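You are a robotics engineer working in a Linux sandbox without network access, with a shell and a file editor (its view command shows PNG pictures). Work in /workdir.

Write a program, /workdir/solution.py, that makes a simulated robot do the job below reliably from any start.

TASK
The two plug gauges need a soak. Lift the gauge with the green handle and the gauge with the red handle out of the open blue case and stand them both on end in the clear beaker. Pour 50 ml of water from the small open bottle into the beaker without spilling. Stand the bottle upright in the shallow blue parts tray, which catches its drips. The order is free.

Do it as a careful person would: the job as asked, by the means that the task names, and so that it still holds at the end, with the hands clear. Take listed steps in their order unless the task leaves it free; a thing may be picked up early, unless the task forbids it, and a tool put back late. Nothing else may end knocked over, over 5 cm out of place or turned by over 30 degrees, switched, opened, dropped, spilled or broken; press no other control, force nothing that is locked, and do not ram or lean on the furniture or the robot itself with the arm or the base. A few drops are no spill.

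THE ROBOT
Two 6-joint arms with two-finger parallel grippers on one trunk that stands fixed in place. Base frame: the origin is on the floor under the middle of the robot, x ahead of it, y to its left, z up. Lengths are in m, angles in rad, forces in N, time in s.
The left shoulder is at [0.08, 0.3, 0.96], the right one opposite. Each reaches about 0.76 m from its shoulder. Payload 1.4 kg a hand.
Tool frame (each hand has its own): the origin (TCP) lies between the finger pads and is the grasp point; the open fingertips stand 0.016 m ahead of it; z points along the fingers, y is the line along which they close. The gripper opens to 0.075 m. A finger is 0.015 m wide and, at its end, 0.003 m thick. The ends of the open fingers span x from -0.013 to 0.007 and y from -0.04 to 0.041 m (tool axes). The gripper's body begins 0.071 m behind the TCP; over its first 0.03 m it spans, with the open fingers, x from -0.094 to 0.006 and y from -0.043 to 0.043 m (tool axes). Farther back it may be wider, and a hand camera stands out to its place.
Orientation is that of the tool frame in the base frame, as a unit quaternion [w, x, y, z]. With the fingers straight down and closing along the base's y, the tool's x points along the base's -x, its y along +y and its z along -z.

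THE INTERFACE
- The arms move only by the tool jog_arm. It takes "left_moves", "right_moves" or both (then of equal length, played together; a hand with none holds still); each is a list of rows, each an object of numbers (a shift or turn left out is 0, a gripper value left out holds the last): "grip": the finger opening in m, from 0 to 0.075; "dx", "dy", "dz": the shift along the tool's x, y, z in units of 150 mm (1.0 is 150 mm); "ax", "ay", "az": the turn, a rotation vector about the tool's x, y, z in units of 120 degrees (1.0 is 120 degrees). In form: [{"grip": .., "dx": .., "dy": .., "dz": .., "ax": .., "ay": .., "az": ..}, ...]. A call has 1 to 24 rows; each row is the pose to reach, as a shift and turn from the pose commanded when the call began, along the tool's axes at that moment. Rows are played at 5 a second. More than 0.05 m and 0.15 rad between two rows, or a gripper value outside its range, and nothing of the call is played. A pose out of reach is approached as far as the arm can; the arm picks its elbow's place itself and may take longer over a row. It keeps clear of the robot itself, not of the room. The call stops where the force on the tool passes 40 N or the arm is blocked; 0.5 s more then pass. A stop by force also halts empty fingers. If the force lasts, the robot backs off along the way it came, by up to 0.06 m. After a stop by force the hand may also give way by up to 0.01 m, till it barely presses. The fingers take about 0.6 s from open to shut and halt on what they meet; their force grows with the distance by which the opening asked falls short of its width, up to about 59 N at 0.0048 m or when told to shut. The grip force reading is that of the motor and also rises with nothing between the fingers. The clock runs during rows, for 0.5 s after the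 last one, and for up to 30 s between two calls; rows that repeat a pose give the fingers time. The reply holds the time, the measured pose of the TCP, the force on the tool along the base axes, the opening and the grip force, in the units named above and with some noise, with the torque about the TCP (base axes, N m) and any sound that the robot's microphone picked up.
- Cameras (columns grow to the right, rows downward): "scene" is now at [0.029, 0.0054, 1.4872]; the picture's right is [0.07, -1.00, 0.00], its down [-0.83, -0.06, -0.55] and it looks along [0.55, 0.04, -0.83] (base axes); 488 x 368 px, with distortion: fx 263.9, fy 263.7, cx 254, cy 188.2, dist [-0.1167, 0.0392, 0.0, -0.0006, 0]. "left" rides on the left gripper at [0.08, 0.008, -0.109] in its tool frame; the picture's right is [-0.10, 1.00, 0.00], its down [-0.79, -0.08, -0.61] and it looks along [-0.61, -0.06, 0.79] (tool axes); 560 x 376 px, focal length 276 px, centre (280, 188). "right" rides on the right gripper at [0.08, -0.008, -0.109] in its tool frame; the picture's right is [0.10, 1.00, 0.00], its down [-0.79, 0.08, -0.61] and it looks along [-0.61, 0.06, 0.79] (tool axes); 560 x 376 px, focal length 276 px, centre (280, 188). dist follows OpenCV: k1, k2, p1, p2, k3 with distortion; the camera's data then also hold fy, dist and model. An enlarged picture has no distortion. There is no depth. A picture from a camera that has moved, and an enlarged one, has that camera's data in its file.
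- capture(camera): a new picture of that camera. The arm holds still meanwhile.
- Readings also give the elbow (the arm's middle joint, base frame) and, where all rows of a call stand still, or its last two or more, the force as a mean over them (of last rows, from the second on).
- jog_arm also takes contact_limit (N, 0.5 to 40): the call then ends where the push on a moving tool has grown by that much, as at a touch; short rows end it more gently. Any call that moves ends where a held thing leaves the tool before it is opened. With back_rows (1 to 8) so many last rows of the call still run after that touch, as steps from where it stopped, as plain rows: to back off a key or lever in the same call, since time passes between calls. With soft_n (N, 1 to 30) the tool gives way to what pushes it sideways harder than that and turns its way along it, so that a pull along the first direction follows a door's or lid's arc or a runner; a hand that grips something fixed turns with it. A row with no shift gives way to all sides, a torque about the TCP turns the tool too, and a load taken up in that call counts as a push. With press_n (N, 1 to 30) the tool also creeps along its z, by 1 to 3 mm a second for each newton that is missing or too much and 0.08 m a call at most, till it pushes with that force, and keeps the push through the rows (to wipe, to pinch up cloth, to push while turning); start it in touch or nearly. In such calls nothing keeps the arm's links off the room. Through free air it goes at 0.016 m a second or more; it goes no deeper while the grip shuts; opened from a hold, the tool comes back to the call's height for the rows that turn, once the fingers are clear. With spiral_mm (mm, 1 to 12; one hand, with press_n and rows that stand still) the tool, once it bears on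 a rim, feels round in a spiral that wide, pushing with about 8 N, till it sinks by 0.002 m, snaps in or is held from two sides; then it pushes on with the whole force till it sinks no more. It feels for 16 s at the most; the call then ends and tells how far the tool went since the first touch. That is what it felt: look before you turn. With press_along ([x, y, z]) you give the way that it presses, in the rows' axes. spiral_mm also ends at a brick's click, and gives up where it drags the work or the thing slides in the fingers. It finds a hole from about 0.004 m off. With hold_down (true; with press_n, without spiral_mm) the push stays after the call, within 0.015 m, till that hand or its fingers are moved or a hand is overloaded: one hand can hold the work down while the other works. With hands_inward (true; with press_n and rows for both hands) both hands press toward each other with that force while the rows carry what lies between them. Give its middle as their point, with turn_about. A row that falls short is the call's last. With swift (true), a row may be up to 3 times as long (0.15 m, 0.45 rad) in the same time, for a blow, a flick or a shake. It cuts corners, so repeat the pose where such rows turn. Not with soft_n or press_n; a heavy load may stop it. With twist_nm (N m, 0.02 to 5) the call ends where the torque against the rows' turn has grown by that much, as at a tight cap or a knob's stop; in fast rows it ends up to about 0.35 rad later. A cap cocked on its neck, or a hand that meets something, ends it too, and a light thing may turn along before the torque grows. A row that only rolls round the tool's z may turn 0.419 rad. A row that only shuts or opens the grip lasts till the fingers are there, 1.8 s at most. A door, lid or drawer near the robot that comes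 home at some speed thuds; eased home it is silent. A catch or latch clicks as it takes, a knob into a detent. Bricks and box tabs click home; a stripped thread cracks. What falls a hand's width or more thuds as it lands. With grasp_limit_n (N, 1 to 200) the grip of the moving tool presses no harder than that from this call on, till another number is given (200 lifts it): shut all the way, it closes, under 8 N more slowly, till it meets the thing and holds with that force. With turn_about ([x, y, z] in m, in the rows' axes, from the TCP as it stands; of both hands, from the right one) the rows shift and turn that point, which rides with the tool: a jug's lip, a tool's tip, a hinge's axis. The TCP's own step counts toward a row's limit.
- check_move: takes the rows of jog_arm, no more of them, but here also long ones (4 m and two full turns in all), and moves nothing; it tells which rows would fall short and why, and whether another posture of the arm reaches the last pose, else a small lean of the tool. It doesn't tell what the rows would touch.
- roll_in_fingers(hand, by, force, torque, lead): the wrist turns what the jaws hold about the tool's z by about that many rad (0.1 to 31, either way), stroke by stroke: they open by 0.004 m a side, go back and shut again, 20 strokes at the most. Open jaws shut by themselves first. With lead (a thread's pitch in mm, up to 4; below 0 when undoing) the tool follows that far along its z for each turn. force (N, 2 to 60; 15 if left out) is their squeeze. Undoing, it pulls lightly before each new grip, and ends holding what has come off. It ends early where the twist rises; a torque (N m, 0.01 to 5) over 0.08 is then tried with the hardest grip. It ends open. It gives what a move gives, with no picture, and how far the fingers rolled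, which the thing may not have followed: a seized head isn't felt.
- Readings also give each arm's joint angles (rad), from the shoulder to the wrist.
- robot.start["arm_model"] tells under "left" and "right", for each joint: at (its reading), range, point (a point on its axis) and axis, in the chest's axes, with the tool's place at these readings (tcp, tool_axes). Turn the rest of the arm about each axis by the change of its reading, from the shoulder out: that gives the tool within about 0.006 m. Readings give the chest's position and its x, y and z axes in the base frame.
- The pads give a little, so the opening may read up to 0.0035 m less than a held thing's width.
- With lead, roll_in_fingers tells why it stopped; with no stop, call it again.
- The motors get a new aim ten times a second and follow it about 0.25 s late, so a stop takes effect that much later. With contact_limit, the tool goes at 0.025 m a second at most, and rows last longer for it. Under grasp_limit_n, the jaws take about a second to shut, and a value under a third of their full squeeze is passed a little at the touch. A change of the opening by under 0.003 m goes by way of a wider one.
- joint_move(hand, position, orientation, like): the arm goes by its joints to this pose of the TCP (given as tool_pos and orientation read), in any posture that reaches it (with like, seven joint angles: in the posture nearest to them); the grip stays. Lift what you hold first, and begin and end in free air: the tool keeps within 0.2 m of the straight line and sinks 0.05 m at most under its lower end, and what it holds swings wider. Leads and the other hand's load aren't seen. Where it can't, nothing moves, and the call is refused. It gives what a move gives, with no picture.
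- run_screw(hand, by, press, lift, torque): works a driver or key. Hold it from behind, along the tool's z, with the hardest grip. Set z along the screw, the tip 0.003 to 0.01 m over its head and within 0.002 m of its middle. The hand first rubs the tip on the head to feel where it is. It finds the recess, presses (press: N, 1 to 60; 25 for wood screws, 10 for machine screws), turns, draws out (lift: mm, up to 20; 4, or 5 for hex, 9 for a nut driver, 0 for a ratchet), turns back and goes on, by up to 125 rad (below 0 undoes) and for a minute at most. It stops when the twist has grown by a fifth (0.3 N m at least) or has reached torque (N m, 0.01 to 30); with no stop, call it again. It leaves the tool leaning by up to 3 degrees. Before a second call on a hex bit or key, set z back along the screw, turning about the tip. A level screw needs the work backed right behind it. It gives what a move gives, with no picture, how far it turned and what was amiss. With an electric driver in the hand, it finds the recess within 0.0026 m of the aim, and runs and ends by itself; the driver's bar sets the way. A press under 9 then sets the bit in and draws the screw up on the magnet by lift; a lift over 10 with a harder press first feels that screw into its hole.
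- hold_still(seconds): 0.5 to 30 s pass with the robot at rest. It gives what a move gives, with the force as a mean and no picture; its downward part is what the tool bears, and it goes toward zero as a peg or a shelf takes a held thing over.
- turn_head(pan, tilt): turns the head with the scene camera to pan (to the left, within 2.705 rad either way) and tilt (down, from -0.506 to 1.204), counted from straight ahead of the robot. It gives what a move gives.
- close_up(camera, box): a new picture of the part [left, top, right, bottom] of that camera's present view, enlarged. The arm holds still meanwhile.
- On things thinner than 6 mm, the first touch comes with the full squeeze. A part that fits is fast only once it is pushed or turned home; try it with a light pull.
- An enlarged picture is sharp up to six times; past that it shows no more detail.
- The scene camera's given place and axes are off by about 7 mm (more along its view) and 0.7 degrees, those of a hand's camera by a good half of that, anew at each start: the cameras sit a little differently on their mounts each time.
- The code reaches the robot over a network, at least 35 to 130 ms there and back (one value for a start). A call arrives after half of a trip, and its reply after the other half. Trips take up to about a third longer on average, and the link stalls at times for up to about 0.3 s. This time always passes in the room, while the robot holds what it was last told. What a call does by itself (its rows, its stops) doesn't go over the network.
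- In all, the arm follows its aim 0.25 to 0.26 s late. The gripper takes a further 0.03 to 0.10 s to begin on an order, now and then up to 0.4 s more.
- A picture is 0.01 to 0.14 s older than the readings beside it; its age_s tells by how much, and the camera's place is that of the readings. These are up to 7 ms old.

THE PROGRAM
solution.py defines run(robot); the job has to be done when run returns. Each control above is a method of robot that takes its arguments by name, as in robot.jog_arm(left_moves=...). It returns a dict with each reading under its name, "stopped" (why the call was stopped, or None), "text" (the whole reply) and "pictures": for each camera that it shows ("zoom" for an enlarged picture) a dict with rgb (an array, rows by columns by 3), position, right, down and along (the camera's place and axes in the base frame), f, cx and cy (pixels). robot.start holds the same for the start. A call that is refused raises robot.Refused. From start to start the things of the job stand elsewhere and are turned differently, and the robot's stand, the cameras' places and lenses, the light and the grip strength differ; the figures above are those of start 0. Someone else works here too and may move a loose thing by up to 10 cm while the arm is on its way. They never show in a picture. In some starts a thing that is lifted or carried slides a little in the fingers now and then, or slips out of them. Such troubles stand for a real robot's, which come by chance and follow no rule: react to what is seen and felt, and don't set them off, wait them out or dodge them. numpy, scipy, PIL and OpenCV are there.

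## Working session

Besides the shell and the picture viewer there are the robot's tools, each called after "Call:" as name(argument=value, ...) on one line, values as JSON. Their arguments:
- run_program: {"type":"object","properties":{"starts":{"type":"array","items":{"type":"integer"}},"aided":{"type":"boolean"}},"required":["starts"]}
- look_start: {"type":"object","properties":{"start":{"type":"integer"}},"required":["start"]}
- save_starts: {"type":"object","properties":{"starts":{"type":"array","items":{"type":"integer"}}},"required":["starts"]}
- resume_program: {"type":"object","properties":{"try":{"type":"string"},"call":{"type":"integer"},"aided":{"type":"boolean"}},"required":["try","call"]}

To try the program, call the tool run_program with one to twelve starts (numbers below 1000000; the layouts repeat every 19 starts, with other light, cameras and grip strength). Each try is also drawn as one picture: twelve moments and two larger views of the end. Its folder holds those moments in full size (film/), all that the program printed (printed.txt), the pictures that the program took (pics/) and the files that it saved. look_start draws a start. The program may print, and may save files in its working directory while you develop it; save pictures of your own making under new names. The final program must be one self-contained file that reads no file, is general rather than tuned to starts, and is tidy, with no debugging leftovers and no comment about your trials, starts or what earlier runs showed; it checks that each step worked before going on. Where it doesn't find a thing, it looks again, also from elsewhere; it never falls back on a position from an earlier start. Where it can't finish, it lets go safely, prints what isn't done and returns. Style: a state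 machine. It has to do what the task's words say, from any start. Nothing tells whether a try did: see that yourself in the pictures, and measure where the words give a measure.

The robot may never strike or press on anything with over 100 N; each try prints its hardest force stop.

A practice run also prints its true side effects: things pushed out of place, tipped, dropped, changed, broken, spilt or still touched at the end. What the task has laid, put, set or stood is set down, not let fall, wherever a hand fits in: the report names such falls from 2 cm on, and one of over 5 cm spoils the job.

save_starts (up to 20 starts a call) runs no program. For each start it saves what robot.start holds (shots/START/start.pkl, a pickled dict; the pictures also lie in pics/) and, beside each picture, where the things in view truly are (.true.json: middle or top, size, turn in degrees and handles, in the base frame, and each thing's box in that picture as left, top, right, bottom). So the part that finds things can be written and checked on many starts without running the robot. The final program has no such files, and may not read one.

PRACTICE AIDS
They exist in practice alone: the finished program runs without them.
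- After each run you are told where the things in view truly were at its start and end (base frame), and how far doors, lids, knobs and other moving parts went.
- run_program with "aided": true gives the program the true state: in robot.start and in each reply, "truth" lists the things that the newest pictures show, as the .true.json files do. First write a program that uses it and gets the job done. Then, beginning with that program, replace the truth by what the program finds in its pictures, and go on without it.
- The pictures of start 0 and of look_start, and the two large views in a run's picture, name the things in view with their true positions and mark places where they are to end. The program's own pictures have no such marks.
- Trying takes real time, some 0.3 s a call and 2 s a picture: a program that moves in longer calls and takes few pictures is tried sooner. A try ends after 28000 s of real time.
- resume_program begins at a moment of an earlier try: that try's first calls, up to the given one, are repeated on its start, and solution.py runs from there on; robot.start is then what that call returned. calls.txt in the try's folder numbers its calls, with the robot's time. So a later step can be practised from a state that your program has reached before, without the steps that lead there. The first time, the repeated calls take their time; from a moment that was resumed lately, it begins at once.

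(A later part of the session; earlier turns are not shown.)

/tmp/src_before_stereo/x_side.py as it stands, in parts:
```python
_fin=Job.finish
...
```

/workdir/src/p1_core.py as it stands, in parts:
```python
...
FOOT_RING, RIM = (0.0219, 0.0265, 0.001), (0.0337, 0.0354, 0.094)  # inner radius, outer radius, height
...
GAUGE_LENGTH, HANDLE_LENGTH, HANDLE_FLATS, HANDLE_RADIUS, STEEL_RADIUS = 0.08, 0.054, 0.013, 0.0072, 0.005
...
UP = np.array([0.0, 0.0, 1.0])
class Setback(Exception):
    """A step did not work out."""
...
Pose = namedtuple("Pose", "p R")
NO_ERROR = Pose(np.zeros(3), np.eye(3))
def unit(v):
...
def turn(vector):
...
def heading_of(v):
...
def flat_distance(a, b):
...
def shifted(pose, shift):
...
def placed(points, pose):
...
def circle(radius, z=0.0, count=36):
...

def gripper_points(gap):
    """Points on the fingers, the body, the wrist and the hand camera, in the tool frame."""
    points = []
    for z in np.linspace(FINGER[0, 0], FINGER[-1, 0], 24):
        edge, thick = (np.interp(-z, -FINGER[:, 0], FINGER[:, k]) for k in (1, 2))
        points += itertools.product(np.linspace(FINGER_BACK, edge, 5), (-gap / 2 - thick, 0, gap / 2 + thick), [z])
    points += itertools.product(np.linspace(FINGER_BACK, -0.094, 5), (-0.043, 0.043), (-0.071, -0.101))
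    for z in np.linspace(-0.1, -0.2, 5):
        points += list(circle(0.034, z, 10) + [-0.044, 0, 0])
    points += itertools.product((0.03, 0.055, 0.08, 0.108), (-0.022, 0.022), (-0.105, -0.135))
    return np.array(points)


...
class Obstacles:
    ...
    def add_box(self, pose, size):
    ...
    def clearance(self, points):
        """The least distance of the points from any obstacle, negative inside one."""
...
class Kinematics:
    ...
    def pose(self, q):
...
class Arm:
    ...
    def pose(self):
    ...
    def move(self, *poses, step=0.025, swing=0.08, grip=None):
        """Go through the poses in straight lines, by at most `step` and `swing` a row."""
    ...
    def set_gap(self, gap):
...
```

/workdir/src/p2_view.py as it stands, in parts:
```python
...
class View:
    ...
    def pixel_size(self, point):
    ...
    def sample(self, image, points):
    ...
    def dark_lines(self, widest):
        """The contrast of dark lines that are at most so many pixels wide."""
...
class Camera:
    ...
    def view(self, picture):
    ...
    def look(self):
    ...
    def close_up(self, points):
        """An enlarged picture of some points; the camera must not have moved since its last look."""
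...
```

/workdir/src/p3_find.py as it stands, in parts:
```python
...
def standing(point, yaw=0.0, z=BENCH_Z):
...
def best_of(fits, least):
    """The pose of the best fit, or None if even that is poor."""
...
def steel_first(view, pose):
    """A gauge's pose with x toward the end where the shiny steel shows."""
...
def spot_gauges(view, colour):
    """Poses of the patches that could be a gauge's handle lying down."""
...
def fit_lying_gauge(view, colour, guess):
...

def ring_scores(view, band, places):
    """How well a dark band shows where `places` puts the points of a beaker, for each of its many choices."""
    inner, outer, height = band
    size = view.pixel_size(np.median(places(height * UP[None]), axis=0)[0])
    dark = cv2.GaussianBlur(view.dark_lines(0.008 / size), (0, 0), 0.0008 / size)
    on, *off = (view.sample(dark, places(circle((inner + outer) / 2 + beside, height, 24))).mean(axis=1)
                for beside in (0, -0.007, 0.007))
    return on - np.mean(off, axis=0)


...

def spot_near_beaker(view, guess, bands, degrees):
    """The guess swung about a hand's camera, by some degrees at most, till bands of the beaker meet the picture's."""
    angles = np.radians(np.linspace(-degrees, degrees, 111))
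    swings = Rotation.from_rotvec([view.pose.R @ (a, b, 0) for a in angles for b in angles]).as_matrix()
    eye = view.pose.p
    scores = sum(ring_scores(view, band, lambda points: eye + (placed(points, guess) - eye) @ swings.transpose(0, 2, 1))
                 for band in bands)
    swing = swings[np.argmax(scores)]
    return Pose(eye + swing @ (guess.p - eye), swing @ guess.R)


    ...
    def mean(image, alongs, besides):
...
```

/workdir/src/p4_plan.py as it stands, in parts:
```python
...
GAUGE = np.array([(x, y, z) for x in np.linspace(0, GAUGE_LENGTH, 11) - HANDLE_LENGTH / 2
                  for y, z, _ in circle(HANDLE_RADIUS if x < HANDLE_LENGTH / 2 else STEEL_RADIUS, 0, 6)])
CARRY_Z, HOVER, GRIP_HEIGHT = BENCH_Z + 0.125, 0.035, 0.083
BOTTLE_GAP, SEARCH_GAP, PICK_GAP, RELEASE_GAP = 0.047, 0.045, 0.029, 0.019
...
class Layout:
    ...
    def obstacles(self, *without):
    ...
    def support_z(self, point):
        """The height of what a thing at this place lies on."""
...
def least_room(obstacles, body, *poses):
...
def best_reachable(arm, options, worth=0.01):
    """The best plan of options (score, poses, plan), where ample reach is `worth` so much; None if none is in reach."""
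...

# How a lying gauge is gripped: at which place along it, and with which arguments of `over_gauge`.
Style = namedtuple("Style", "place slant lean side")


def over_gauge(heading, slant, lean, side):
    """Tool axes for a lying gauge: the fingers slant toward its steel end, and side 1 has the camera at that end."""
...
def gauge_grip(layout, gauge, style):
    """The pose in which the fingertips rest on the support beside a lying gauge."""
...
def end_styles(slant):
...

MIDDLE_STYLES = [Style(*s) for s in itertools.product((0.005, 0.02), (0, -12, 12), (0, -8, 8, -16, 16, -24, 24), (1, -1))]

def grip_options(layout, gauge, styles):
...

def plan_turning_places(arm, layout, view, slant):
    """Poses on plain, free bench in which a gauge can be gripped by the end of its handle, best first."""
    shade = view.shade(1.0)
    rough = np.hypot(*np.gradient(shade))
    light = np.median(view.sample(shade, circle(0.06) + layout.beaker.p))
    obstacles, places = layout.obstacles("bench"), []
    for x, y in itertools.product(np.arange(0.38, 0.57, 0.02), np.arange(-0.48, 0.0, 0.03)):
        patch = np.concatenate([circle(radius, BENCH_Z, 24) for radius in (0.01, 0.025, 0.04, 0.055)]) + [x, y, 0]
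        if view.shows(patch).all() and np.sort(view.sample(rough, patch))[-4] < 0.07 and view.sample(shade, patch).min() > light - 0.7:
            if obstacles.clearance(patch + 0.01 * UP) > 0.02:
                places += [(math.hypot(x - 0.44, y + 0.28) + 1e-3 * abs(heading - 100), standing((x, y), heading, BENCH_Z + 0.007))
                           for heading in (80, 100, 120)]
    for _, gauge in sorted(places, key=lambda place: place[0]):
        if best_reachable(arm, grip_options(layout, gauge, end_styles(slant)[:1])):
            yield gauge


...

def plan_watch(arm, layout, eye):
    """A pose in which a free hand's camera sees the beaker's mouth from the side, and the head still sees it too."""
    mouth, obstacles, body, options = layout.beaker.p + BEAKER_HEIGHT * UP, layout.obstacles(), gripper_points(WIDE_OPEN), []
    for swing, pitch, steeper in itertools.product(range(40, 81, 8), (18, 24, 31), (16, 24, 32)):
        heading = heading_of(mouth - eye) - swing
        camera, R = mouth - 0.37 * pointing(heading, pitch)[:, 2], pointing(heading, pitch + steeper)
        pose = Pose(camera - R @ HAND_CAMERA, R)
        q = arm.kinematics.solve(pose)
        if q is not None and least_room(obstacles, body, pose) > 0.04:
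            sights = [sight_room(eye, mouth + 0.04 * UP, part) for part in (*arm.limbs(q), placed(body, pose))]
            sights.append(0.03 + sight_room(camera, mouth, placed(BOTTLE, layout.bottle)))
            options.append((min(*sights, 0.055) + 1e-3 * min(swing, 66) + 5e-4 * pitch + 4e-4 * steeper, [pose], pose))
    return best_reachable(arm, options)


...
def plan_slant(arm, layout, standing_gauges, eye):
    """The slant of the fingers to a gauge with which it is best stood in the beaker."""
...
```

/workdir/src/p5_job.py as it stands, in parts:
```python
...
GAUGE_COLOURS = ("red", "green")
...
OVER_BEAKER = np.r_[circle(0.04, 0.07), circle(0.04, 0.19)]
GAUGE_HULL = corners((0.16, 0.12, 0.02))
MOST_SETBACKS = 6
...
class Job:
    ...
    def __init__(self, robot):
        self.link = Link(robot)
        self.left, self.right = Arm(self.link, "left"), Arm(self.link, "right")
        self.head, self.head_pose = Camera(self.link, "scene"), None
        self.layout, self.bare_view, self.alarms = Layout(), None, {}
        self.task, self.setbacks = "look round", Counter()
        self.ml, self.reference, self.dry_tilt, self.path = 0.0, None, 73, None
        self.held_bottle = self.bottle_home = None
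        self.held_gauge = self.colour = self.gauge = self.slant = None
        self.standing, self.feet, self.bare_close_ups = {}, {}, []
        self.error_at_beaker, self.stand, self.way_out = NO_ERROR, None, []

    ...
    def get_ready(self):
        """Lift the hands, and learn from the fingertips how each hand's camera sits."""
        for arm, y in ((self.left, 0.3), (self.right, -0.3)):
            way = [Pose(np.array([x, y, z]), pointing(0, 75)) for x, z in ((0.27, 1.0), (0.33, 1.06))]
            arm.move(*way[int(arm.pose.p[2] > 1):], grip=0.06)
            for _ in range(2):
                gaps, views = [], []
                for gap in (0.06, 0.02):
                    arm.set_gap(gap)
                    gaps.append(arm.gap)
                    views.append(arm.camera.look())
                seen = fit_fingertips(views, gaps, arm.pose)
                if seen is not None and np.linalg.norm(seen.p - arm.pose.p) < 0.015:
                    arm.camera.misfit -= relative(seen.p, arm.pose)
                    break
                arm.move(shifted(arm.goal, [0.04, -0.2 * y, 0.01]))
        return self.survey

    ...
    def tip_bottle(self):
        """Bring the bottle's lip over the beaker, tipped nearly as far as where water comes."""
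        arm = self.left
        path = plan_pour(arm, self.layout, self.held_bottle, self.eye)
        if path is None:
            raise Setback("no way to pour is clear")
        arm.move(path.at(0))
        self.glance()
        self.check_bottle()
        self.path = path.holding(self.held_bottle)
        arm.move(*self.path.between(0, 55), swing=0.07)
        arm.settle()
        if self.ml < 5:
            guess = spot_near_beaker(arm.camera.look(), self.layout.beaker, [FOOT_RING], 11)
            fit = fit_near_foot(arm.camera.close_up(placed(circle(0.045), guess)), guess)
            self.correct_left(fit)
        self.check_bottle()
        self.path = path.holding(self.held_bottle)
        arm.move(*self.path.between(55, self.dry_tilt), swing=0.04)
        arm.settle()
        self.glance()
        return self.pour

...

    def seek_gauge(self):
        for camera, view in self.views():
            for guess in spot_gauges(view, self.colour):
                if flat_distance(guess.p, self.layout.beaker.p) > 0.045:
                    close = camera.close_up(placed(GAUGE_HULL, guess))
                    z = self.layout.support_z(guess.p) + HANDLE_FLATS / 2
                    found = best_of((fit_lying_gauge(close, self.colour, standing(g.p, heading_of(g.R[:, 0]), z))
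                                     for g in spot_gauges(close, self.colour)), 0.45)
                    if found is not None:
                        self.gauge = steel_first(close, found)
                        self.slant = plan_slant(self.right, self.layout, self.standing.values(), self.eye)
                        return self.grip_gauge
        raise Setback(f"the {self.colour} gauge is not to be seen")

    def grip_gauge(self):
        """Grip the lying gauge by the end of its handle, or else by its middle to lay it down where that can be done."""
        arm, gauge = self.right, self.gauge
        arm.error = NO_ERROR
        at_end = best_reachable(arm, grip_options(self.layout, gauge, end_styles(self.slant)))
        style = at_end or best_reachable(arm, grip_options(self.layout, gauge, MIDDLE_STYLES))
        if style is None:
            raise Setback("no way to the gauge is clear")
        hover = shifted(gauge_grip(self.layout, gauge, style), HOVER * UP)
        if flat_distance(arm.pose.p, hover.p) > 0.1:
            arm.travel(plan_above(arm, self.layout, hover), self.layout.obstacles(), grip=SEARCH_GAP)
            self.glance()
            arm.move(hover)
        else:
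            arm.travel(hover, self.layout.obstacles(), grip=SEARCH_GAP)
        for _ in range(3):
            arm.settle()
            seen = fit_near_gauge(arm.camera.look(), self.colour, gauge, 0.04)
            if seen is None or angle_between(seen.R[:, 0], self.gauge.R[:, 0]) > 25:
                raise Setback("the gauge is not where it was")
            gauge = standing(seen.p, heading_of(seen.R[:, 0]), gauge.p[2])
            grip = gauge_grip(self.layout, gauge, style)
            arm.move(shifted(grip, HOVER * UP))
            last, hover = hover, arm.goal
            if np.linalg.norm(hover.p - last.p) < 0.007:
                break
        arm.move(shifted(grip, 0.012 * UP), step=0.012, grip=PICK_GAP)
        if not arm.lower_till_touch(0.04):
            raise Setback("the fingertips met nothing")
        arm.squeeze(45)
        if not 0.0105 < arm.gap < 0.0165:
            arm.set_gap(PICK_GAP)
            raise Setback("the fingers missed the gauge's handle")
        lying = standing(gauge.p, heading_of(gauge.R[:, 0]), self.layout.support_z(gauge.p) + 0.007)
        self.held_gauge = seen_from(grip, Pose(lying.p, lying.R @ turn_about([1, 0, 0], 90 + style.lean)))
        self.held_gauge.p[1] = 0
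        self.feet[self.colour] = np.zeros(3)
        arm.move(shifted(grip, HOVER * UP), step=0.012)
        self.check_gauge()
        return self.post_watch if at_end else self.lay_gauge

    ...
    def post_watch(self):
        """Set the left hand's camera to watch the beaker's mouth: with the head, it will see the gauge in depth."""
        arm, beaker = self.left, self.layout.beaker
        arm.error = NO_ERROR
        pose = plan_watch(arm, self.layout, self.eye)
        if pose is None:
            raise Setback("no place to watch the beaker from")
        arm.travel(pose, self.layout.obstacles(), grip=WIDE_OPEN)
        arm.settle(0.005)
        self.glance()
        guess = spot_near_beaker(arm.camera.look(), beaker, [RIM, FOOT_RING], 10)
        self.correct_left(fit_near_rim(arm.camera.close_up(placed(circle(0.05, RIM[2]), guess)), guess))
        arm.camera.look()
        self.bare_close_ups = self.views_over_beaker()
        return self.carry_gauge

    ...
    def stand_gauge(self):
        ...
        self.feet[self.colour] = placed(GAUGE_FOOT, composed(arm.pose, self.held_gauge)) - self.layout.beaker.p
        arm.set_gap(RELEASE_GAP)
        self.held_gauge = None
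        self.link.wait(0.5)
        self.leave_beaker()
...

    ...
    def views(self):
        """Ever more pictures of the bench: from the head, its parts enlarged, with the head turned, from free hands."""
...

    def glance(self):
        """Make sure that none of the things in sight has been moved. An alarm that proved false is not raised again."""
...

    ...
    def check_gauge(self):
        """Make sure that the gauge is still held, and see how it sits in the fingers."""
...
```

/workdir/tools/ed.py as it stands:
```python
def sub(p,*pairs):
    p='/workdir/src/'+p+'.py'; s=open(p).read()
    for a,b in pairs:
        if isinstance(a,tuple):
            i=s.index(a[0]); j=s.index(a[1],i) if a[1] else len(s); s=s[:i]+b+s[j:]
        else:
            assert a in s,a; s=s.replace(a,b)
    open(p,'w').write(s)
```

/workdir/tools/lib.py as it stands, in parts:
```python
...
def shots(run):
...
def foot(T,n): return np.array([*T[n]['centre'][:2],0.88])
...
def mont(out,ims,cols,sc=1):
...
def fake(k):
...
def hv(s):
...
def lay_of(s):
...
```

View /workdir/view/a.png

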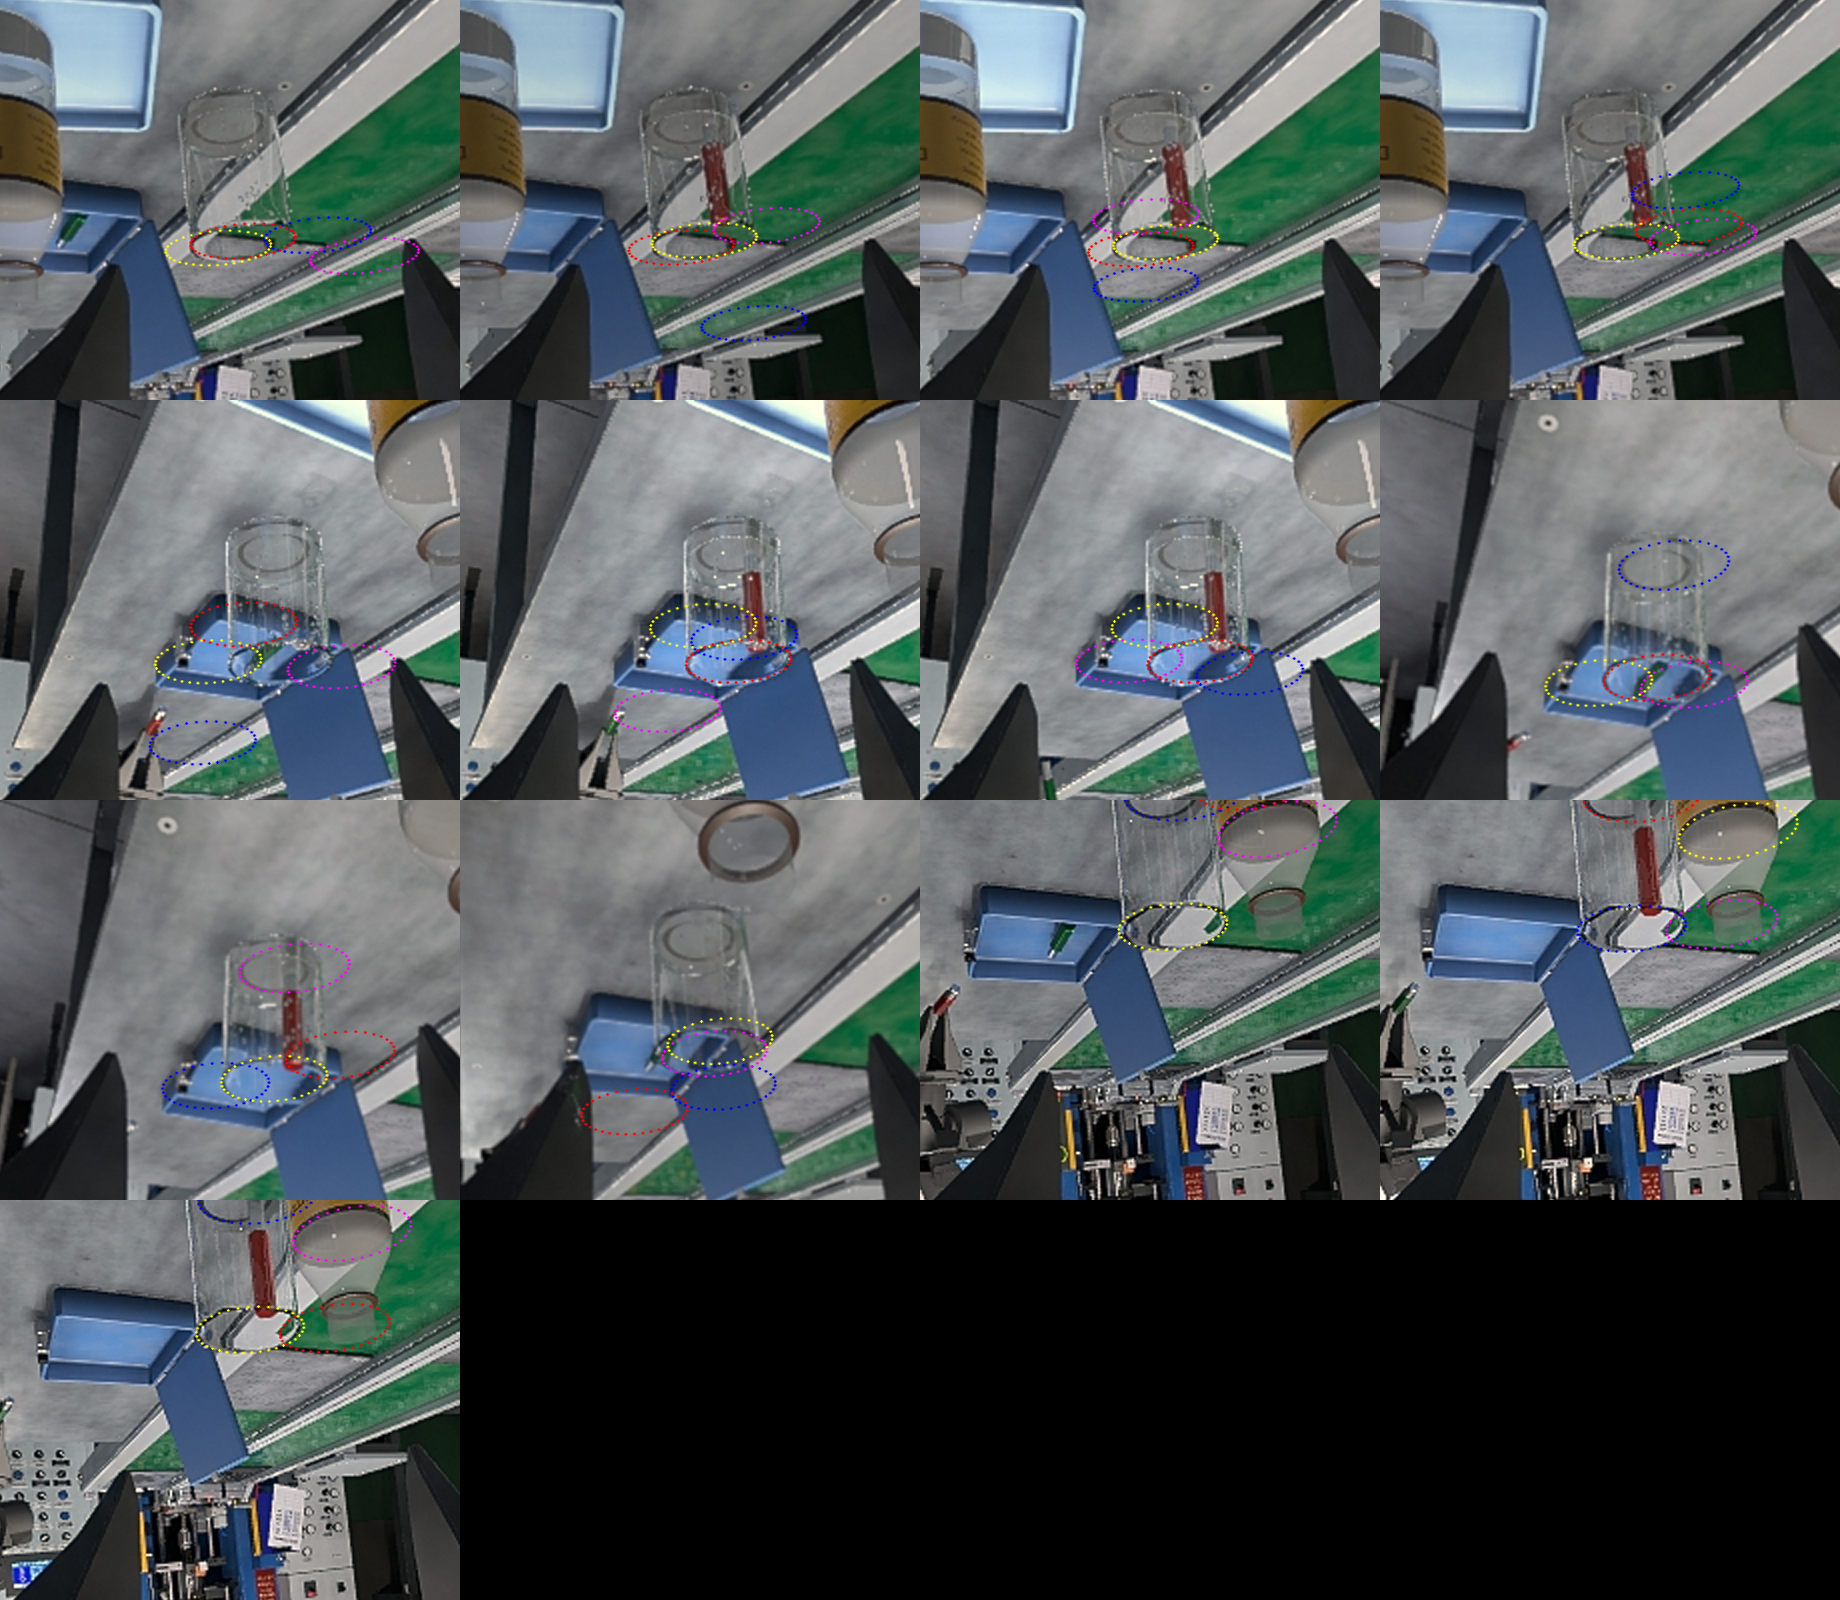

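```bash
cd /workdir && cat > /tmp/v9.py <<'EOF'
exec(open('/workdir/tools/lib.py').read())
def scores_a(view,band,places,widest,blur,beside,count):
    inner, outer, height = band
    size = view.pixel_size(np.median(places(height * UP[None]), axis=0)[0])
    dark = cv2.GaussianBlur(view.dark_lines(widest / size), (0, 0), blur / size)
    on, *off = (view.sample(dark, places(circle((inner + outer) / 2 + b, height, count))).mean(axis=1) for b in (0, -beside, beside))
    return on - np.mean(off, axis=0)
def spots(view, guess, degrees,*a):
    N=101
    angles = np.radians(np.linspace(-degrees, degrees, N))
    swings = Rotation.from_rotvec([view.pose.R @ (a, b, 0) for a in angles for b in angles]).as_matrix()
    eye = view.pose.p
    scores = scores_a(view, RIM, lambda points: eye + (placed(points, guess) - eye) @ swings.transpose(0, 2, 1),*a).reshape(N,N)
    peaks=np.flatnonzero(scores==ndimage.maximum_filter(scores,11)); peaks=peaks[np.argsort(-scores.ravel()[peaks])][:6]
    return [(scores.ravel()[k],np.degrees(np.hypot(*angles[[k//N,k%N]]))) for k in peaks]
rng=np.random.default_rng(0)
for run in ('025_start13','025_start3','025_start2','025_start7','024_start4','024_start7'):
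    S=shots(run)
    for i,s in enumerate(S):
        if s['tag']=='post_watch' and s['cam']=='left' and s['zoom'] and S[i-1]['cam']=='scene' and S[i-1]['zoom']:
            v,_=hv(s); lay=lay_of(s); out=f'{run} {i} zoom {v.focal[0]/276:.1f}'
            top=lay.beaker.p+RIM[2]*UP; ray=unit(top-v.pose.p)
            G=[]
            for _ in range(5):
                R=turn(rng.normal(0,.04,3)); G.append(Pose(top+ray*rng.normal(0,.012)-R@(RIM[2]*UP),R))
            for a in ((.008,.0008,.007,24),(.002,.0008,.007,48),(.002,.0013,.008,48),(.001,.001,.008,48)):
                m=[]
                for g in G:
                    r=spots(v,g,7,*a); t=max([x[0] for x in r if x[1]<.8],default=0); f=max([x[0] for x in r if x[1]>=.8]); m.append(t/f)
                out+=f' | {min(m):.2f} {np.mean(m):.2f}'
            print(out)
EOF
time python /tmp/v9.py
```

```text
025_start13 82 zoom 3.5 | 0.91 1.32 | 1.03 1.79 | 1.15 1.78 | 1.24 2.08
025_start3 80 zoom 3.5 | 0.98 1.25 | 2.09 2.91 | 2.78 3.03 | 3.32 3.91
025_start3 117 zoom 3.4 | 1.00 1.43 | 2.06 2.54 | 2.66 2.84 | 2.86 3.29
025_start2 84 zoom 3.2 | 0.89 1.29 | 2.38 2.64 | 2.47 2.83 | 2.85 3.52
025_start2 114 zoom 3.3 | 1.14 1.41 | 2.10 2.94 | 2.22 2.96 | 2.72 3.46
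025_start7 88 zoom 3.5 | 0.00 1.07 | 1.25 2.04 | 1.81 2.55 | 2.71 3.10
024_start4 23 zoom 3.5 | 1.02 1.17 | 1.82 2.49 | 2.02 2.60 | 2.13 2.88
024_start4 54 zoom 3.5 | 0.65 0.96 | 1.83 2.27 | 2.17 2.50 | 2.46 3.23
024_start4 70 zoom 3.5 | 0.00 0.66 | 1.65 2.14 | 2.09 2.46 | 2.30 2.97
024_start7 36 zoom 3.0 | 1.08 1.20 | 2.40 2.89 | 2.50 3.05 | 3.21 4.08
024_start7 67 zoom 3.1 | 1.10 1.34 | 1.50 3.22 | 1.94 3.31 | 1.91 4.12
real	1m2.908s
user	1m1.670s
sys	0m1.372s
```

```bash
cd /workdir && cat > /tmp/e7.py <<'EOF'
exec(open('/workdir/tools/ed.py').read())
sub('p3_find',
("def ring_scores(view, band, places):","def ring_scores(view, band, places, widest=0.008):"),
("view.dark_lines(0.008 / size), (0, 0), 0.0008 / size)","view.dark_lines(widest / size), (0, 0), 0.0009 / size)"),
("circle((inner + outer) / 2 + beside, height, 24)","circle((inner + outer) / 2 + beside, height)"),
(("def spot_near_beaker(","    swing = swings[np.argmax(scores)]"),'''def spot_near_beaker(view, guess, band, widest, degrees):
    """The guess swung about a hand's camera, by some degrees at most, till a band of the beaker meets the picture's."""
    angles = np.radians(np.linspace(-degrees, degrees, 111))
    swings = Rotation.from_rotvec([view.pose.R @ (a, b, 0) for a in angles for b in angles]).as_matrix()
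    eye = view.pose.p
    scores = ring_scores(view, band, lambda points: eye + (placed(points, guess) - eye) @ swings.transpose(0, 2, 1), widest)
'''))
sub('p5_job',
("self.layout.beaker, [FOOT_RING], 11)","self.layout.beaker, FOOT_RING, 0.008, 11)"),
("""        pose = plan_watch(arm, self.layout, self.eye)
        if pose is None:
            raise Setback("no place to watch the beaker from")
""","""        pose = plan_watch(arm, self.layout, self.eye, self.watch_places)
        if pose is None:
            raise Setback("no place to watch the beaker from")
        self.watch_places.append(pose.p)
"""),
("""        guess = spot_near_beaker(arm.camera.look(), beaker, [RIM, FOOT_RING], 10)
""","""        arm.camera.look()
        guess = spot_near_beaker(arm.camera.close_up(placed(ROUND_MOUTH, beaker)), beaker, RIM, 0.001, 8)
"""),
("GAUGE_HULL =","ROUND_MOUTH = np.r_[circle(0.06, 0.05), circle(0.06, 0.14)]\nGAUGE_HULL ="),
("self.error_at_beaker, self.stand, self.way_out = NO_ERROR, None, []","self.error_at_beaker, self.stand, self.way_out, self.watch_places = NO_ERROR, None, [], []"),
("""        arm.set_gap(RELEASE_GAP)
        self.held_gauge = None
""","""        arm.set_gap(RELEASE_GAP)
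        self.held_gauge, self.watch_places = None, []
"""))
sub('p4_plan',
('''def plan_watch(arm, layout, eye):
    """A pose in which a free hand's camera sees the beaker's mouth from the side, and the head still sees it too."""''',
'''def plan_watch(arm, layout, eye, tried):
    """A pose, away from those tried, from which a free hand sees the beaker's mouth and does not hide it from the head."""'''),
("""            options.append((min(*sights, 0.055) + 1e-3 * min(swing, 66) + 5e-4 * pitch + 4e-4 * steeper, [pose], pose))
""","""            score = min(*sights, 0.055) + 1e-3 * min(swing, 66) + 5e-4 * pitch + 4e-4 * steeper
            options.append((score - 0.012 * sum(np.linalg.norm(pose.p - place) < 0.035 for place in tried), [pose], pose))
"""))
EOF
python /tmp/e7.py; cat > /tmp/c1.py <<'EOF'
exec(open('/workdir/tools/lib.py').read())
from multiprocessing import Pool
def one(k):
    s,T,L,A,lay=fake(k); rng=np.random.default_rng(k); out=[]; t0=time.time()
    lay.bottle=standing(lay.tray.p); lay.case=standing(foot(T,'red plug gauge')+[.028,0,0])
    rows=[]
    for dx in (-.048,-.045,-.04,-.035,-.02,0,.02,.035,.04,.045,.048):
        row=f'{1000*dx:4.0f} '
        for dy in (-.033,-.015,0,.015,.033):
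            for yaw in (-100,-90,-80):
                mid=standing(lay.case.p+[dx,dy,0],yaw,.89); g=Pose(placed([-.013,0,0],mid),mid.R)
                if lay.obstacles('bench').clearance(placed(GAUGE,g))<0.001: row+='#'; continue
                st=best_reachable(A,grip_options(lay,g,MIDDLE_STYLES))
                row+='X' if st is None else ('.' if len(st)<5 or st[4]>.028 else 'o' if st[4]>.021 else '0')
            row+=' '
        rows.append(row)
    return [f'{k} case {lay.case.p[:2]}'.ljust(25)[:25]]+rows,time.time()-t0
with Pool(2) as p: R=p.map(one,[7,3,4,13])
for line in zip(*[r[0] for r in R]): print(' | '.join(line))
print([round(r[1]) for r in R])
EOF
time python /tmp/c1.py
```

```text
7 case [ 0.519 -0.15 ]    | 3 case [ 0.469 -0.1  ]    | 4 case [ 0.569 -0.2  ]    | 13 case [ 0.519 -0.1  ]  
 -48 #.# #.# #.# #X# #.#  |  -48 #.# #.# #.# #X# #X#  |  -48 #.# #.# #.# #X# #.#  |  -48 #.# #.# #.# #X# #.# 
 -45 XX# XX# XX# XX# XX#  |  -45 XX# XX# XX# XX# XX#  |  -45 XX# XX# XX# XX# XX#  |  -45 XX# XX# XX# XX# XX# 
 -40 X.X X.X X.X XXX XXX  |  -40 X.. X.. X.. X.X X.X  |  -40 XXX XXX XXX XXX XXX  |  -40 XXX XXX XXX XXX XXX 
 -35 ... ... ... .XX ...  |  -35 ... ... ... ... ...  |  -35 X.X X.. X.. XXX XXX  |  -35 ... ... ... XXX XXX 
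 -20 ... ... ... ... ...  |  -20 ... ... ... ... ...  |  -20 ... ... ... ... ...  |  -20 ... ... ... ... ... 
   0 ... ... ... ... ...  |    0 ... ... ... ... ...  |    0 ... ... ... ... ...  |    0 ... ... ... ... ... 
  20 ... ... ... ... ...  |   20 ... ... ... ... ...  |   20 ... ... ... ... ...  |   20 ... ... ... ... ... 
  35 ... ... ... ... ...  |   35 ... ... ... ... ...  |   35 ... ... ... ... ...  |   35 ... ... ... ... ... 
  40 ... ... ... ... ...  |   40 ... ... ... ... ...  |   40 ... ... ... ... ...  |   40 ... ... ... ... ... 
  45 #XX #XX #XX #XX #XX  |   45 #XX #XX #XX #XX #XX  |   45 #XX #XX #XX #XX #XX  |   45 #XX #XX #XX #XX #XX 
  48 #X# #X# #X# #X# #X#  |   48 #X# #X# #X# #X# #X#  |   48 #X# #X# #X# #X# #X#  |   48 #X# #X# #X# #X# #X# 
[39, 32, 57, 48]
real	1m30.206s
user	2m56.810s
sys	0m0.116s
```

```bash
cd /workdir && cat > /tmp/e8.py <<'EOF'
exec(open('/workdir/tools/ed.py').read())
sub('p1_core',
('''def gripper_points(gap):''','''def gripper_points(gap, across=3):'''),
("(-gap / 2 - thick, 0, gap / 2 + thick), [z])","np.linspace(-1, 1, across) * (gap / 2 + thick), [z])"))
sub('p4_plan',
('''# How a lying gauge is gripped: at which place along it, and with which arguments of `over_gauge`.
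Style = namedtuple("Style", "place slant lean side")
''','''# How a lying gauge is gripped: at which place along it, and with which arguments of `over_gauge`.
Style = namedtuple("Style", "place slant lean side")
# The way in: the height from which the hand has its last look, and the gap with which it then goes down.
Pick = namedtuple("Pick", "style hover gap")
'''),
(("MIDDLE_STYLES = ","def plan_turning_places"),'''MIDDLE_STYLES = [Style(*s) for s in itertools.product((0.005, 0.02, -0.012), (0, -12, 12), (0, -8, 8, -16, 16, -24, 24), (1, -1))]


def plan_pick(arm, layout, gauge, styles, least=0.002):
    """The best way to a lying gauge that leaves the fingers `least` room from the things round it."""
    obstacles, options = layout.obstacles("bench"), []
    bodies = {gap: gripper_points(gap, 9) for gap in (PICK_GAP, 0.023, 0.019, SEARCH_GAP)}
    open_body = bodies.pop(SEARCH_GAP)
    for style in styles:
        grip = gauge_grip(layout, gauge, style)
        hover = HOVER + 0.018 * (least_room(obstacles, open_body, shifted(grip, HOVER * UP)) < 0.006)
        above = least_room(obstacles, open_body, shifted(grip, hover * UP))
        for gap, body in bodies.items():
            room = min(above, least_room(obstacles, body, grip, shifted(grip, 0.02 * UP)))
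            score = 0.7 * min(room, gap / 2 - HANDLE_RADIUS) + 0.3 * min(room, 0.012) + 4 * min(room, 0.001)
            score -= 2e-4 * abs(style.lean) + 7e-5 * abs(style.slant) + 0.1 * (hover - min(style.place, 0))
            if room > least:
                options.append((score, (shifted(grip, hover * UP), grip), Pick(style, hover, gap)))
            if room > 0.008:
                break
    return best_reachable(arm, options)


'''),
("if best_reachable(arm, grip_options(layout, gauge, end_styles(slant)[:1])):","if plan_pick(arm, layout, gauge, end_styles(slant)[:1]):"))
sub('p5_job',
("""        at_end = best_reachable(arm, grip_options(self.layout, gauge, end_styles(self.slant)))
        style = at_end or best_reachable(arm, grip_options(self.layout, gauge, MIDDLE_STYLES))
        if style is None:
            raise Setback("no way to the gauge is clear")
        hover = shifted(gauge_grip(self.layout, gauge, style), HOVER * UP)
""","""        at_end = plan_pick(arm, self.layout, gauge, end_styles(self.slant), 0.004)
        pick = at_end or plan_pick(arm, self.layout, gauge, MIDDLE_STYLES, -0.003)
        if pick is None:
            raise Setback("no way to the gauge is clear")
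        style, height, gap = pick
        hover = shifted(gauge_grip(self.layout, gauge, style), height * UP)
"""),
("""            arm.move(shifted(grip, HOVER * UP))
            last, hover""","""            arm.move(shifted(grip, height * UP))
            last, hover"""),
("""        arm.move(shifted(grip, 0.012 * UP), step=0.012, grip=PICK_GAP)
""","""        arm.set_gap(gap)
        arm.move(shifted(grip, 0.012 * UP), step=0.012)
"""),
("""            arm.set_gap(PICK_GAP)
            raise Setback("the fingers missed the gauge's handle")""","""            arm.set_gap(gap)
            raise Setback("the fingers missed the gauge's handle")"""),
("""        arm.move(shifted(grip, HOVER * UP), step=0.012)
        self.check_gauge()""","""        arm.move(hover, step=0.012)
        self.check_gauge()"""))
EOF
python /tmp/e8.py; sed -i "s/st=best_reachable(A,grip_options(lay,g,MIDDLE_STYLES))/st=plan_pick(A,lay,g,MIDDLE_STYLES,-.003); rm=st and least_room(lay.obstacles('bench'),gripper_points(st.gap,9),gauge_grip(lay,g,st.style))/; s/row+='X' if st is None else.*/row+='X' if st is None else '!' if rm<0 else ('.' if st.gap>.028 else 'o' if st.gap>.021 else '0')/; s/for dy in (-.033,-.015,0,.015,.033)/for dy in (-.033,0,.015,.033)/; s/for dx in (.*):/for dx in (-.048,-.045,-.04,-.035,-.028,.022,.04,.045):/" /tmp/c1.py; time timeout 570 python /tmp/c1.py
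```

```text
7 case [ 0.519 -0.15 ]    | 3 case [ 0.469 -0.1  ]    | 4 case [ 0.569 -0.2  ]    | 13 case [ 0.519 -0.1  ]  
 -48 #!# #!# #!# #!#  |  -48 #!# #!# #!# #!#  |  -48 #!# #!# #!# #!#  |  -48 #!# #!# #!# #!# 
 -45 0!# !!# 0!# 00#  |  -45 00# 00# 00# !0#  |  -45 0!# !!# !!# !!#  |  -45 0!# !!# !!# !!# 
 -40 000 000 000 o00  |  -40 000 000 000 !00  |  -40 000 000 0!0 0!!  |  -40 000 000 000 000 
 -35 ooo 0oo 0oo 0o0  |  -35 ooo ooo 0oo 0oo  |  -35 000 00o 00o 000  |  -35 ooo 0oo 0oo 0o0 
 -28 ... ... ... ...  |  -28 ... ... ... o..  |  -28 o.. o.. oo. ooo  |  -28 ... ... o.. 0.. 
  22 ... ... ... ...  |   22 ... ... ... ...  |   22 ... ... ... ...  |   22 ... ... ... ... 
  40 .o. .o. .o. .o.  |   40 .o. .o. .o. .o.  |   40 .o. .o. .o. .o.  |   40 .o. .o. .o. .o. 
  45 #0o #0o #0o #0o  |   45 #0o #0o #0o #0o  |   45 #0o #0o #0o #0o  |   45 #0o #0o #0o #0o 
[175, 171, 215, 183]
real	6m26.389s
user	12m18.811s
sys	0m0.230s
```

```bash
cd /workdir && cat > /tmp/e9.py <<'EOF'
exec(open('/workdir/tools/ed.py').read())
sub('p4_plan',
('''def plan_pick(arm, layout, gauge, styles, least=0.002):
    """The best way to a lying gauge that leaves the fingers `least` room from the things round it."""
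    obstacles, options = layout.obstacles("bench"), []
''','''def plan_pick(arm, layout, gauge, styles, neighbour=None, least=0.004):
    """The best way to a lying gauge that leaves the fingers `least` room from the things and the gauge beside it."""
    obstacles, options = layout.obstacles("bench"), []
    if neighbour is not None:
        obstacles.add_box(Pose(placed(GAUGE.mean(axis=0), neighbour), neighbour.R), np.ptp(GAUGE, axis=0))
'''))
sub('p5_job',
(("    def seek_gauge(self):","    def grip_gauge(self):"),'''    def seek_gauge(self):
        for camera, view in self.views():
            self.gauge = self.find_lying_gauge(camera, view, self.colour)
            if self.gauge is not None:
                others = [colour for colour in GAUGE_COLOURS if colour != self.colour and colour not in self.standing]
                self.neighbour = self.find_lying_gauge(camera, view, others[0]) if others else None
                self.slant = plan_slant(self.right, self.layout, self.standing.values(), self.eye)
                return self.grip_gauge
        raise Setback(f"the {self.colour} gauge is not to be seen")

'''),
("end_styles(self.slant), 0.004)","end_styles(self.slant), self.neighbour)"),
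("MIDDLE_STYLES, -0.003)","MIDDLE_STYLES, self.neighbour, -0.003)"),
("self.held_gauge = self.colour = self.gauge = self.slant = None","self.held_gauge = self.colour = self.gauge = self.neighbour = self.slant = None"),
('''    def glance(self):''','''    def find_lying_gauge(self, camera, view, colour):
        for guess in spot_gauges(view, colour):
            if flat_distance(guess.p, self.layout.beaker.p) > 0.045:
                close, z = camera.close_up(placed(GAUGE_HULL, guess)), self.layout.support_z(guess.p) + HANDLE_FLATS / 2
                found = best_of((fit_lying_gauge(close, colour, standing(pose.p, heading_of(pose.R[:, 0]), z))
                                 for pose in spot_gauges(close, colour)), 0.45)
                if found is not None:
                    return steel_first(close, found)
        return None

    def glance(self):'''))
EOF
python /tmp/e9.py; sed -i "s/^wrap(None,'plan_slant'.*/&\nwrap(None,'plan_pick',lambda r,*a:r and STATE[0]=='grip_gauge' and f'{tuple(r.style)} {r[1:]}' or None)/" src/dev.py; tools/build.sh dev src/x_side.py
cat > /tmp/v10.py <<'EOF'
exec(open('/workdir/tools/lib.py').read())
ims=[]
for run in sys.argv[1:]:
    S=shots(run)
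    side=[s for s in S if s['tag']=='side' and s['zoom']]
    pour=[i for i,s in enumerate(S) if s['tag']=='pour']
    after=next(s for s in S[pour[-1]:] if s['tag']=='survey' and s['zoom'])
    mid=[S[i] for i in pour if S[i]['cam']=='left']
    row=[mid[-2]['pic']['rgb'],after['pic']['rgb'],side[0]['pic']['rgb'][::-1,::-1] if side else np.zeros((10,10,3),np.uint8)]
    row=[np.ascontiguousarray(a[...,::-1]) for a in row]
    cv2.putText(row[1],f'{run} {S[-1]["ml"]:.1f}',(5,20),0,.6,(0,0,255),2); ims+=row
mont('/workdir/view/a.png',ims,3,1)
EOF
python /tmp/v10.py 025_start7 025_start2 025_start13 025_start3; for k in 7 2 13 3; do grep fit_foot_ring runs/025_start$k/log.txt | awk '{printf "%s@%s ", $(NF-2), $NF}' | tail -c 420; echo; done
```

```text
1978 solution.py
ml@0.0 0.0@72.7 0.0@74.9 0.0@76.5 -0.0@78.6 0.0@80.2 0.0@82.6 -0.0@84.5 -0.0@86.5 0.6@88.4 24.3@88.4 23.3@88.4 23.4@90.4 34.9@90.4 35.2@90.4 35.4@90.4 35.3@90.4 35.5@90.4 36.0@91.9 45.4@91.9 45.9@91.9 46.4@91.9 46.9@91.9 47.5@91.9 47.8@0.8 
ml@0.0 0.0@72.6 0.0@74.4 0.0@76.3 0.0@78.1 0.0@80.2 -0.0@82.2 -0.0@84.3 -0.0@86.2 -0.0@88.2 0.2@89.8 7.7@89.8 10.1@89.8 12.4@92.1 19.2@92.1 22.1@92.1 24.9@94.1 45.1@94.1 41.2@94.1 42.9@94.1 42.5@94.2 42.5@94.2 43.0@94.9 46.1@94.9 46.7@94.9 47.4@94.9 47.9@94.9 48.4@94.9 48.5@0.4 
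ml@0.0 0.0@72.9 0.0@74.9 -0.0@77.1 -0.0@78.9 0.0@80.5 -0.0@82.9 0.5@85.1 17.8@85.1 18.7@85.1 19.5@87.1 32.6@87.1 31.7@87.1 32.6@87.1 32.8@87.1 33.2@87.1 33.4@88.8 45.1@88.8 45.9@88.8 46.7@88.8 46.7@88.8 46.8@88.8 46.8@89.1 49.0@89.1 49.4@89.1 49.8@89.1 49.8@89.0 49.8@89.0 49.8@0.7 
ml@0.0 0.0@73.2 0.0@74.9 0.0@76.7 0.0@78.7 -0.0@80.5 -0.0@82.7 0.0@84.4 20.7@84.3 19.2@84.3 18.7@86.6 24.7@86.7 29.1@86.7 33.6@86.7 34.4@86.7 35.7@86.7 36.5@88.1 46.1@88.1 46.2@88.1 46.3@88.1 46.6@88.1 47.0@88.1 47.5@88.1 47.8@88.1 47.8@88.1 47.8@88.1 47.8@88.1 47.8@88.1 47.7@1.4 
```

View /workdir/view/a.png

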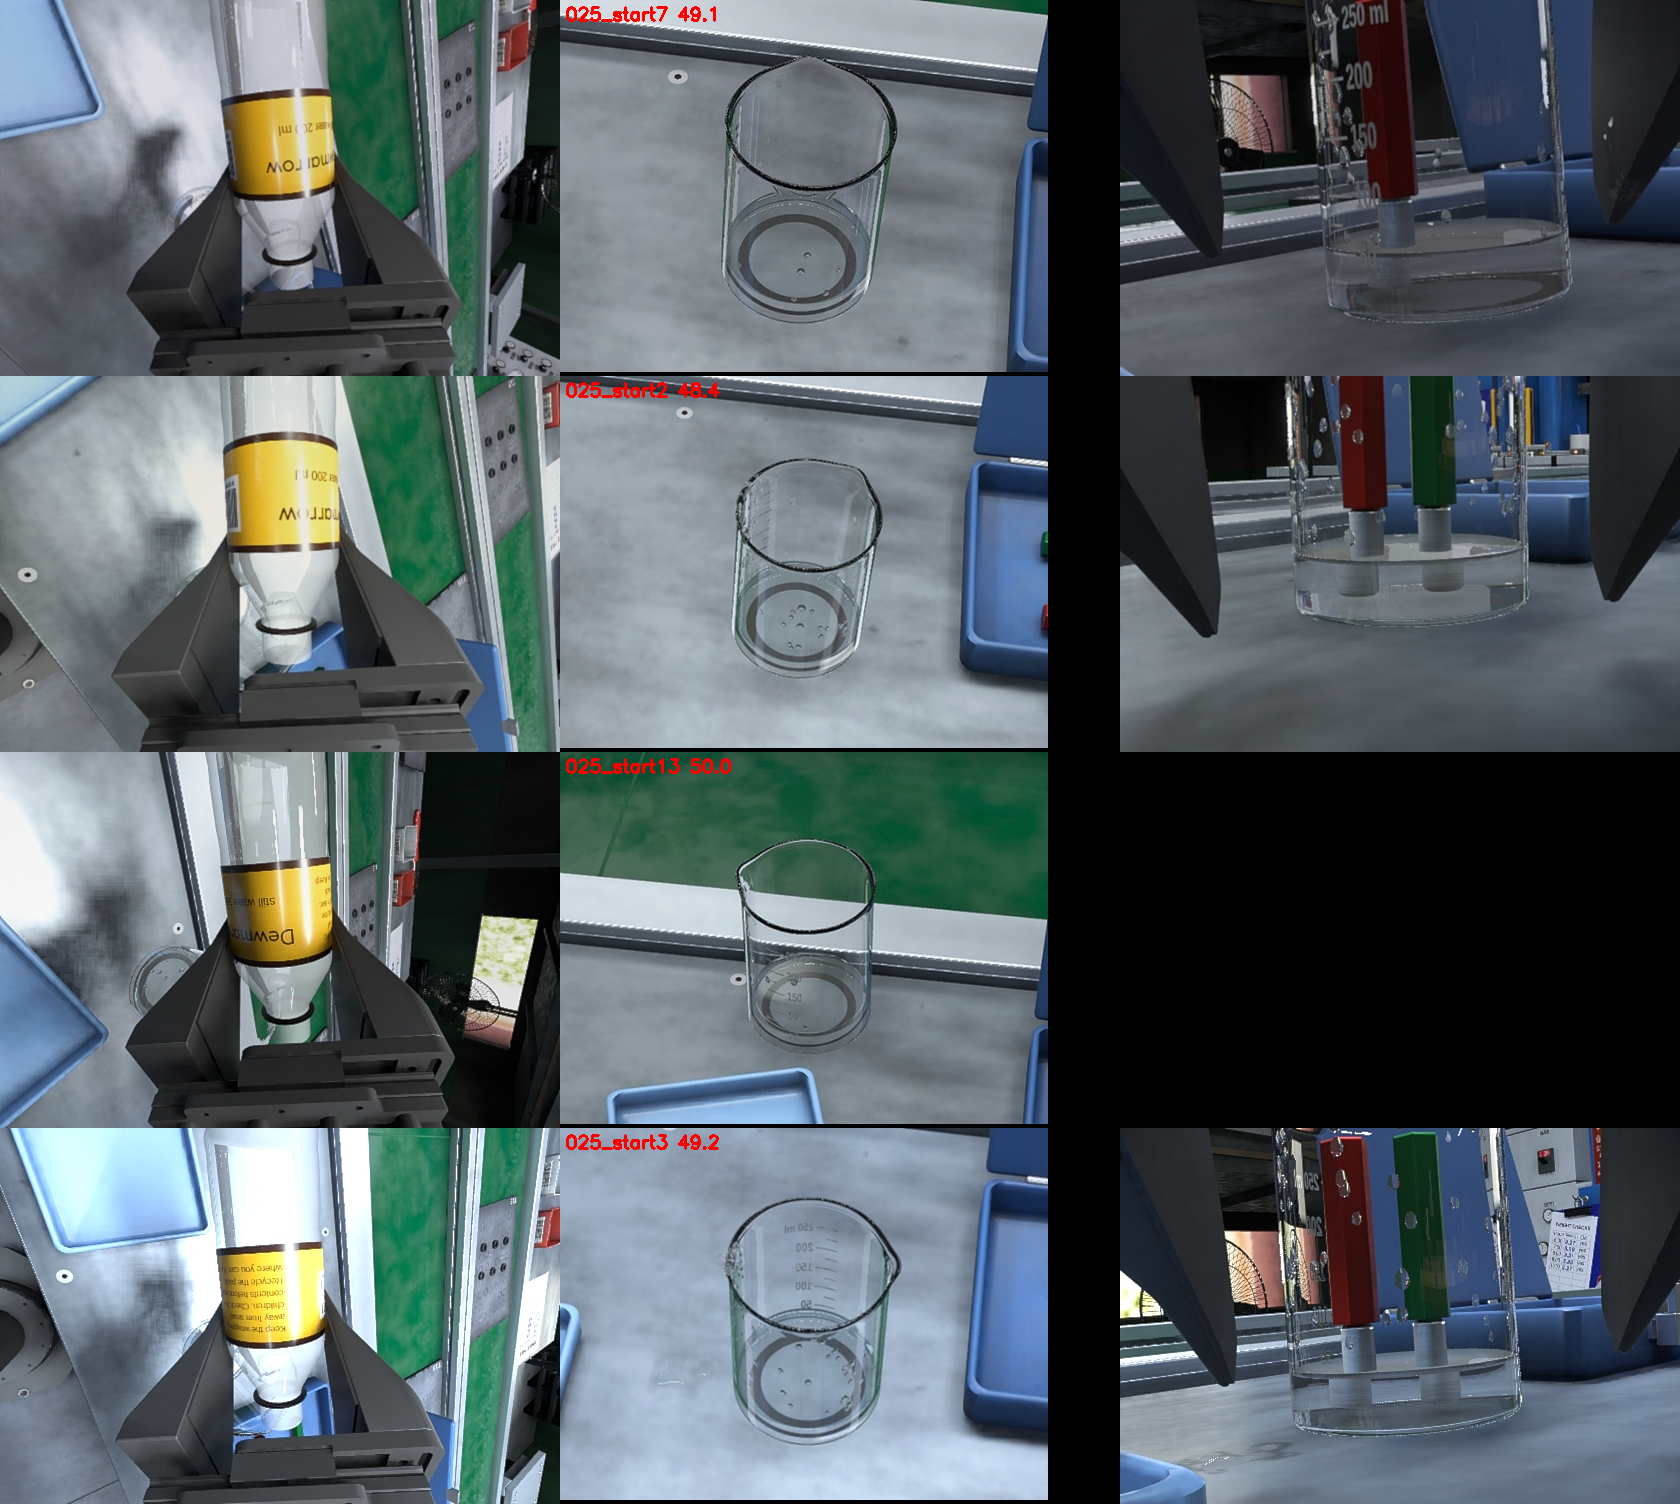

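```bash
cd /workdir && cat > /tmp/v11.py <<'EOF'
exec(open('/workdir/tools/lib.py').read())
ims=[]
run=sys.argv[1]; S=shots(run)
P=[s for s in S if s['tag']=='pour' and s['cam']=='scene'][int(sys.argv[2]):]
for s in P[:int(sys.argv[3])]:
    im=np.ascontiguousarray(s['pic']['rgb'][...,::-1]); cv2.putText(im,f'{s["read"]["t"]:.1f} {s["ml"]:.1f}',(5,20),0,.6,(0,0,255),2); ims.append(im[:,:420])
mont('/workdir/view/a.png',ims,4,1.1)
EOF
python /tmp/v11.py 025_start3 6 12; grep "plan_pour" runs/025_*/log.txt
```

```text
runs/025_start13/log.txt:[13 39s] plan_pour -95 53 [170.  132.2  94.4  76.2  44.1  34.8  27.8  33.9] stream 21.3
runs/025_start2/log.txt:[13 42s] plan_pour -110 30 [170.  132.2  94.4  67.8  40.1  32.   25.3  21.9] stream 12.5
runs/025_start3/log.txt:[12 38s] plan_pour -95 30 [170.  132.2  94.4  66.1  37.9  31.8  25.   14.2] stream 37.5
runs/025_start7/log.txt:[13 40s] plan_pour -105 38 [170.  132.2  94.4  71.9  39.6  31.8  25.1  25.1] stream 15.8
```

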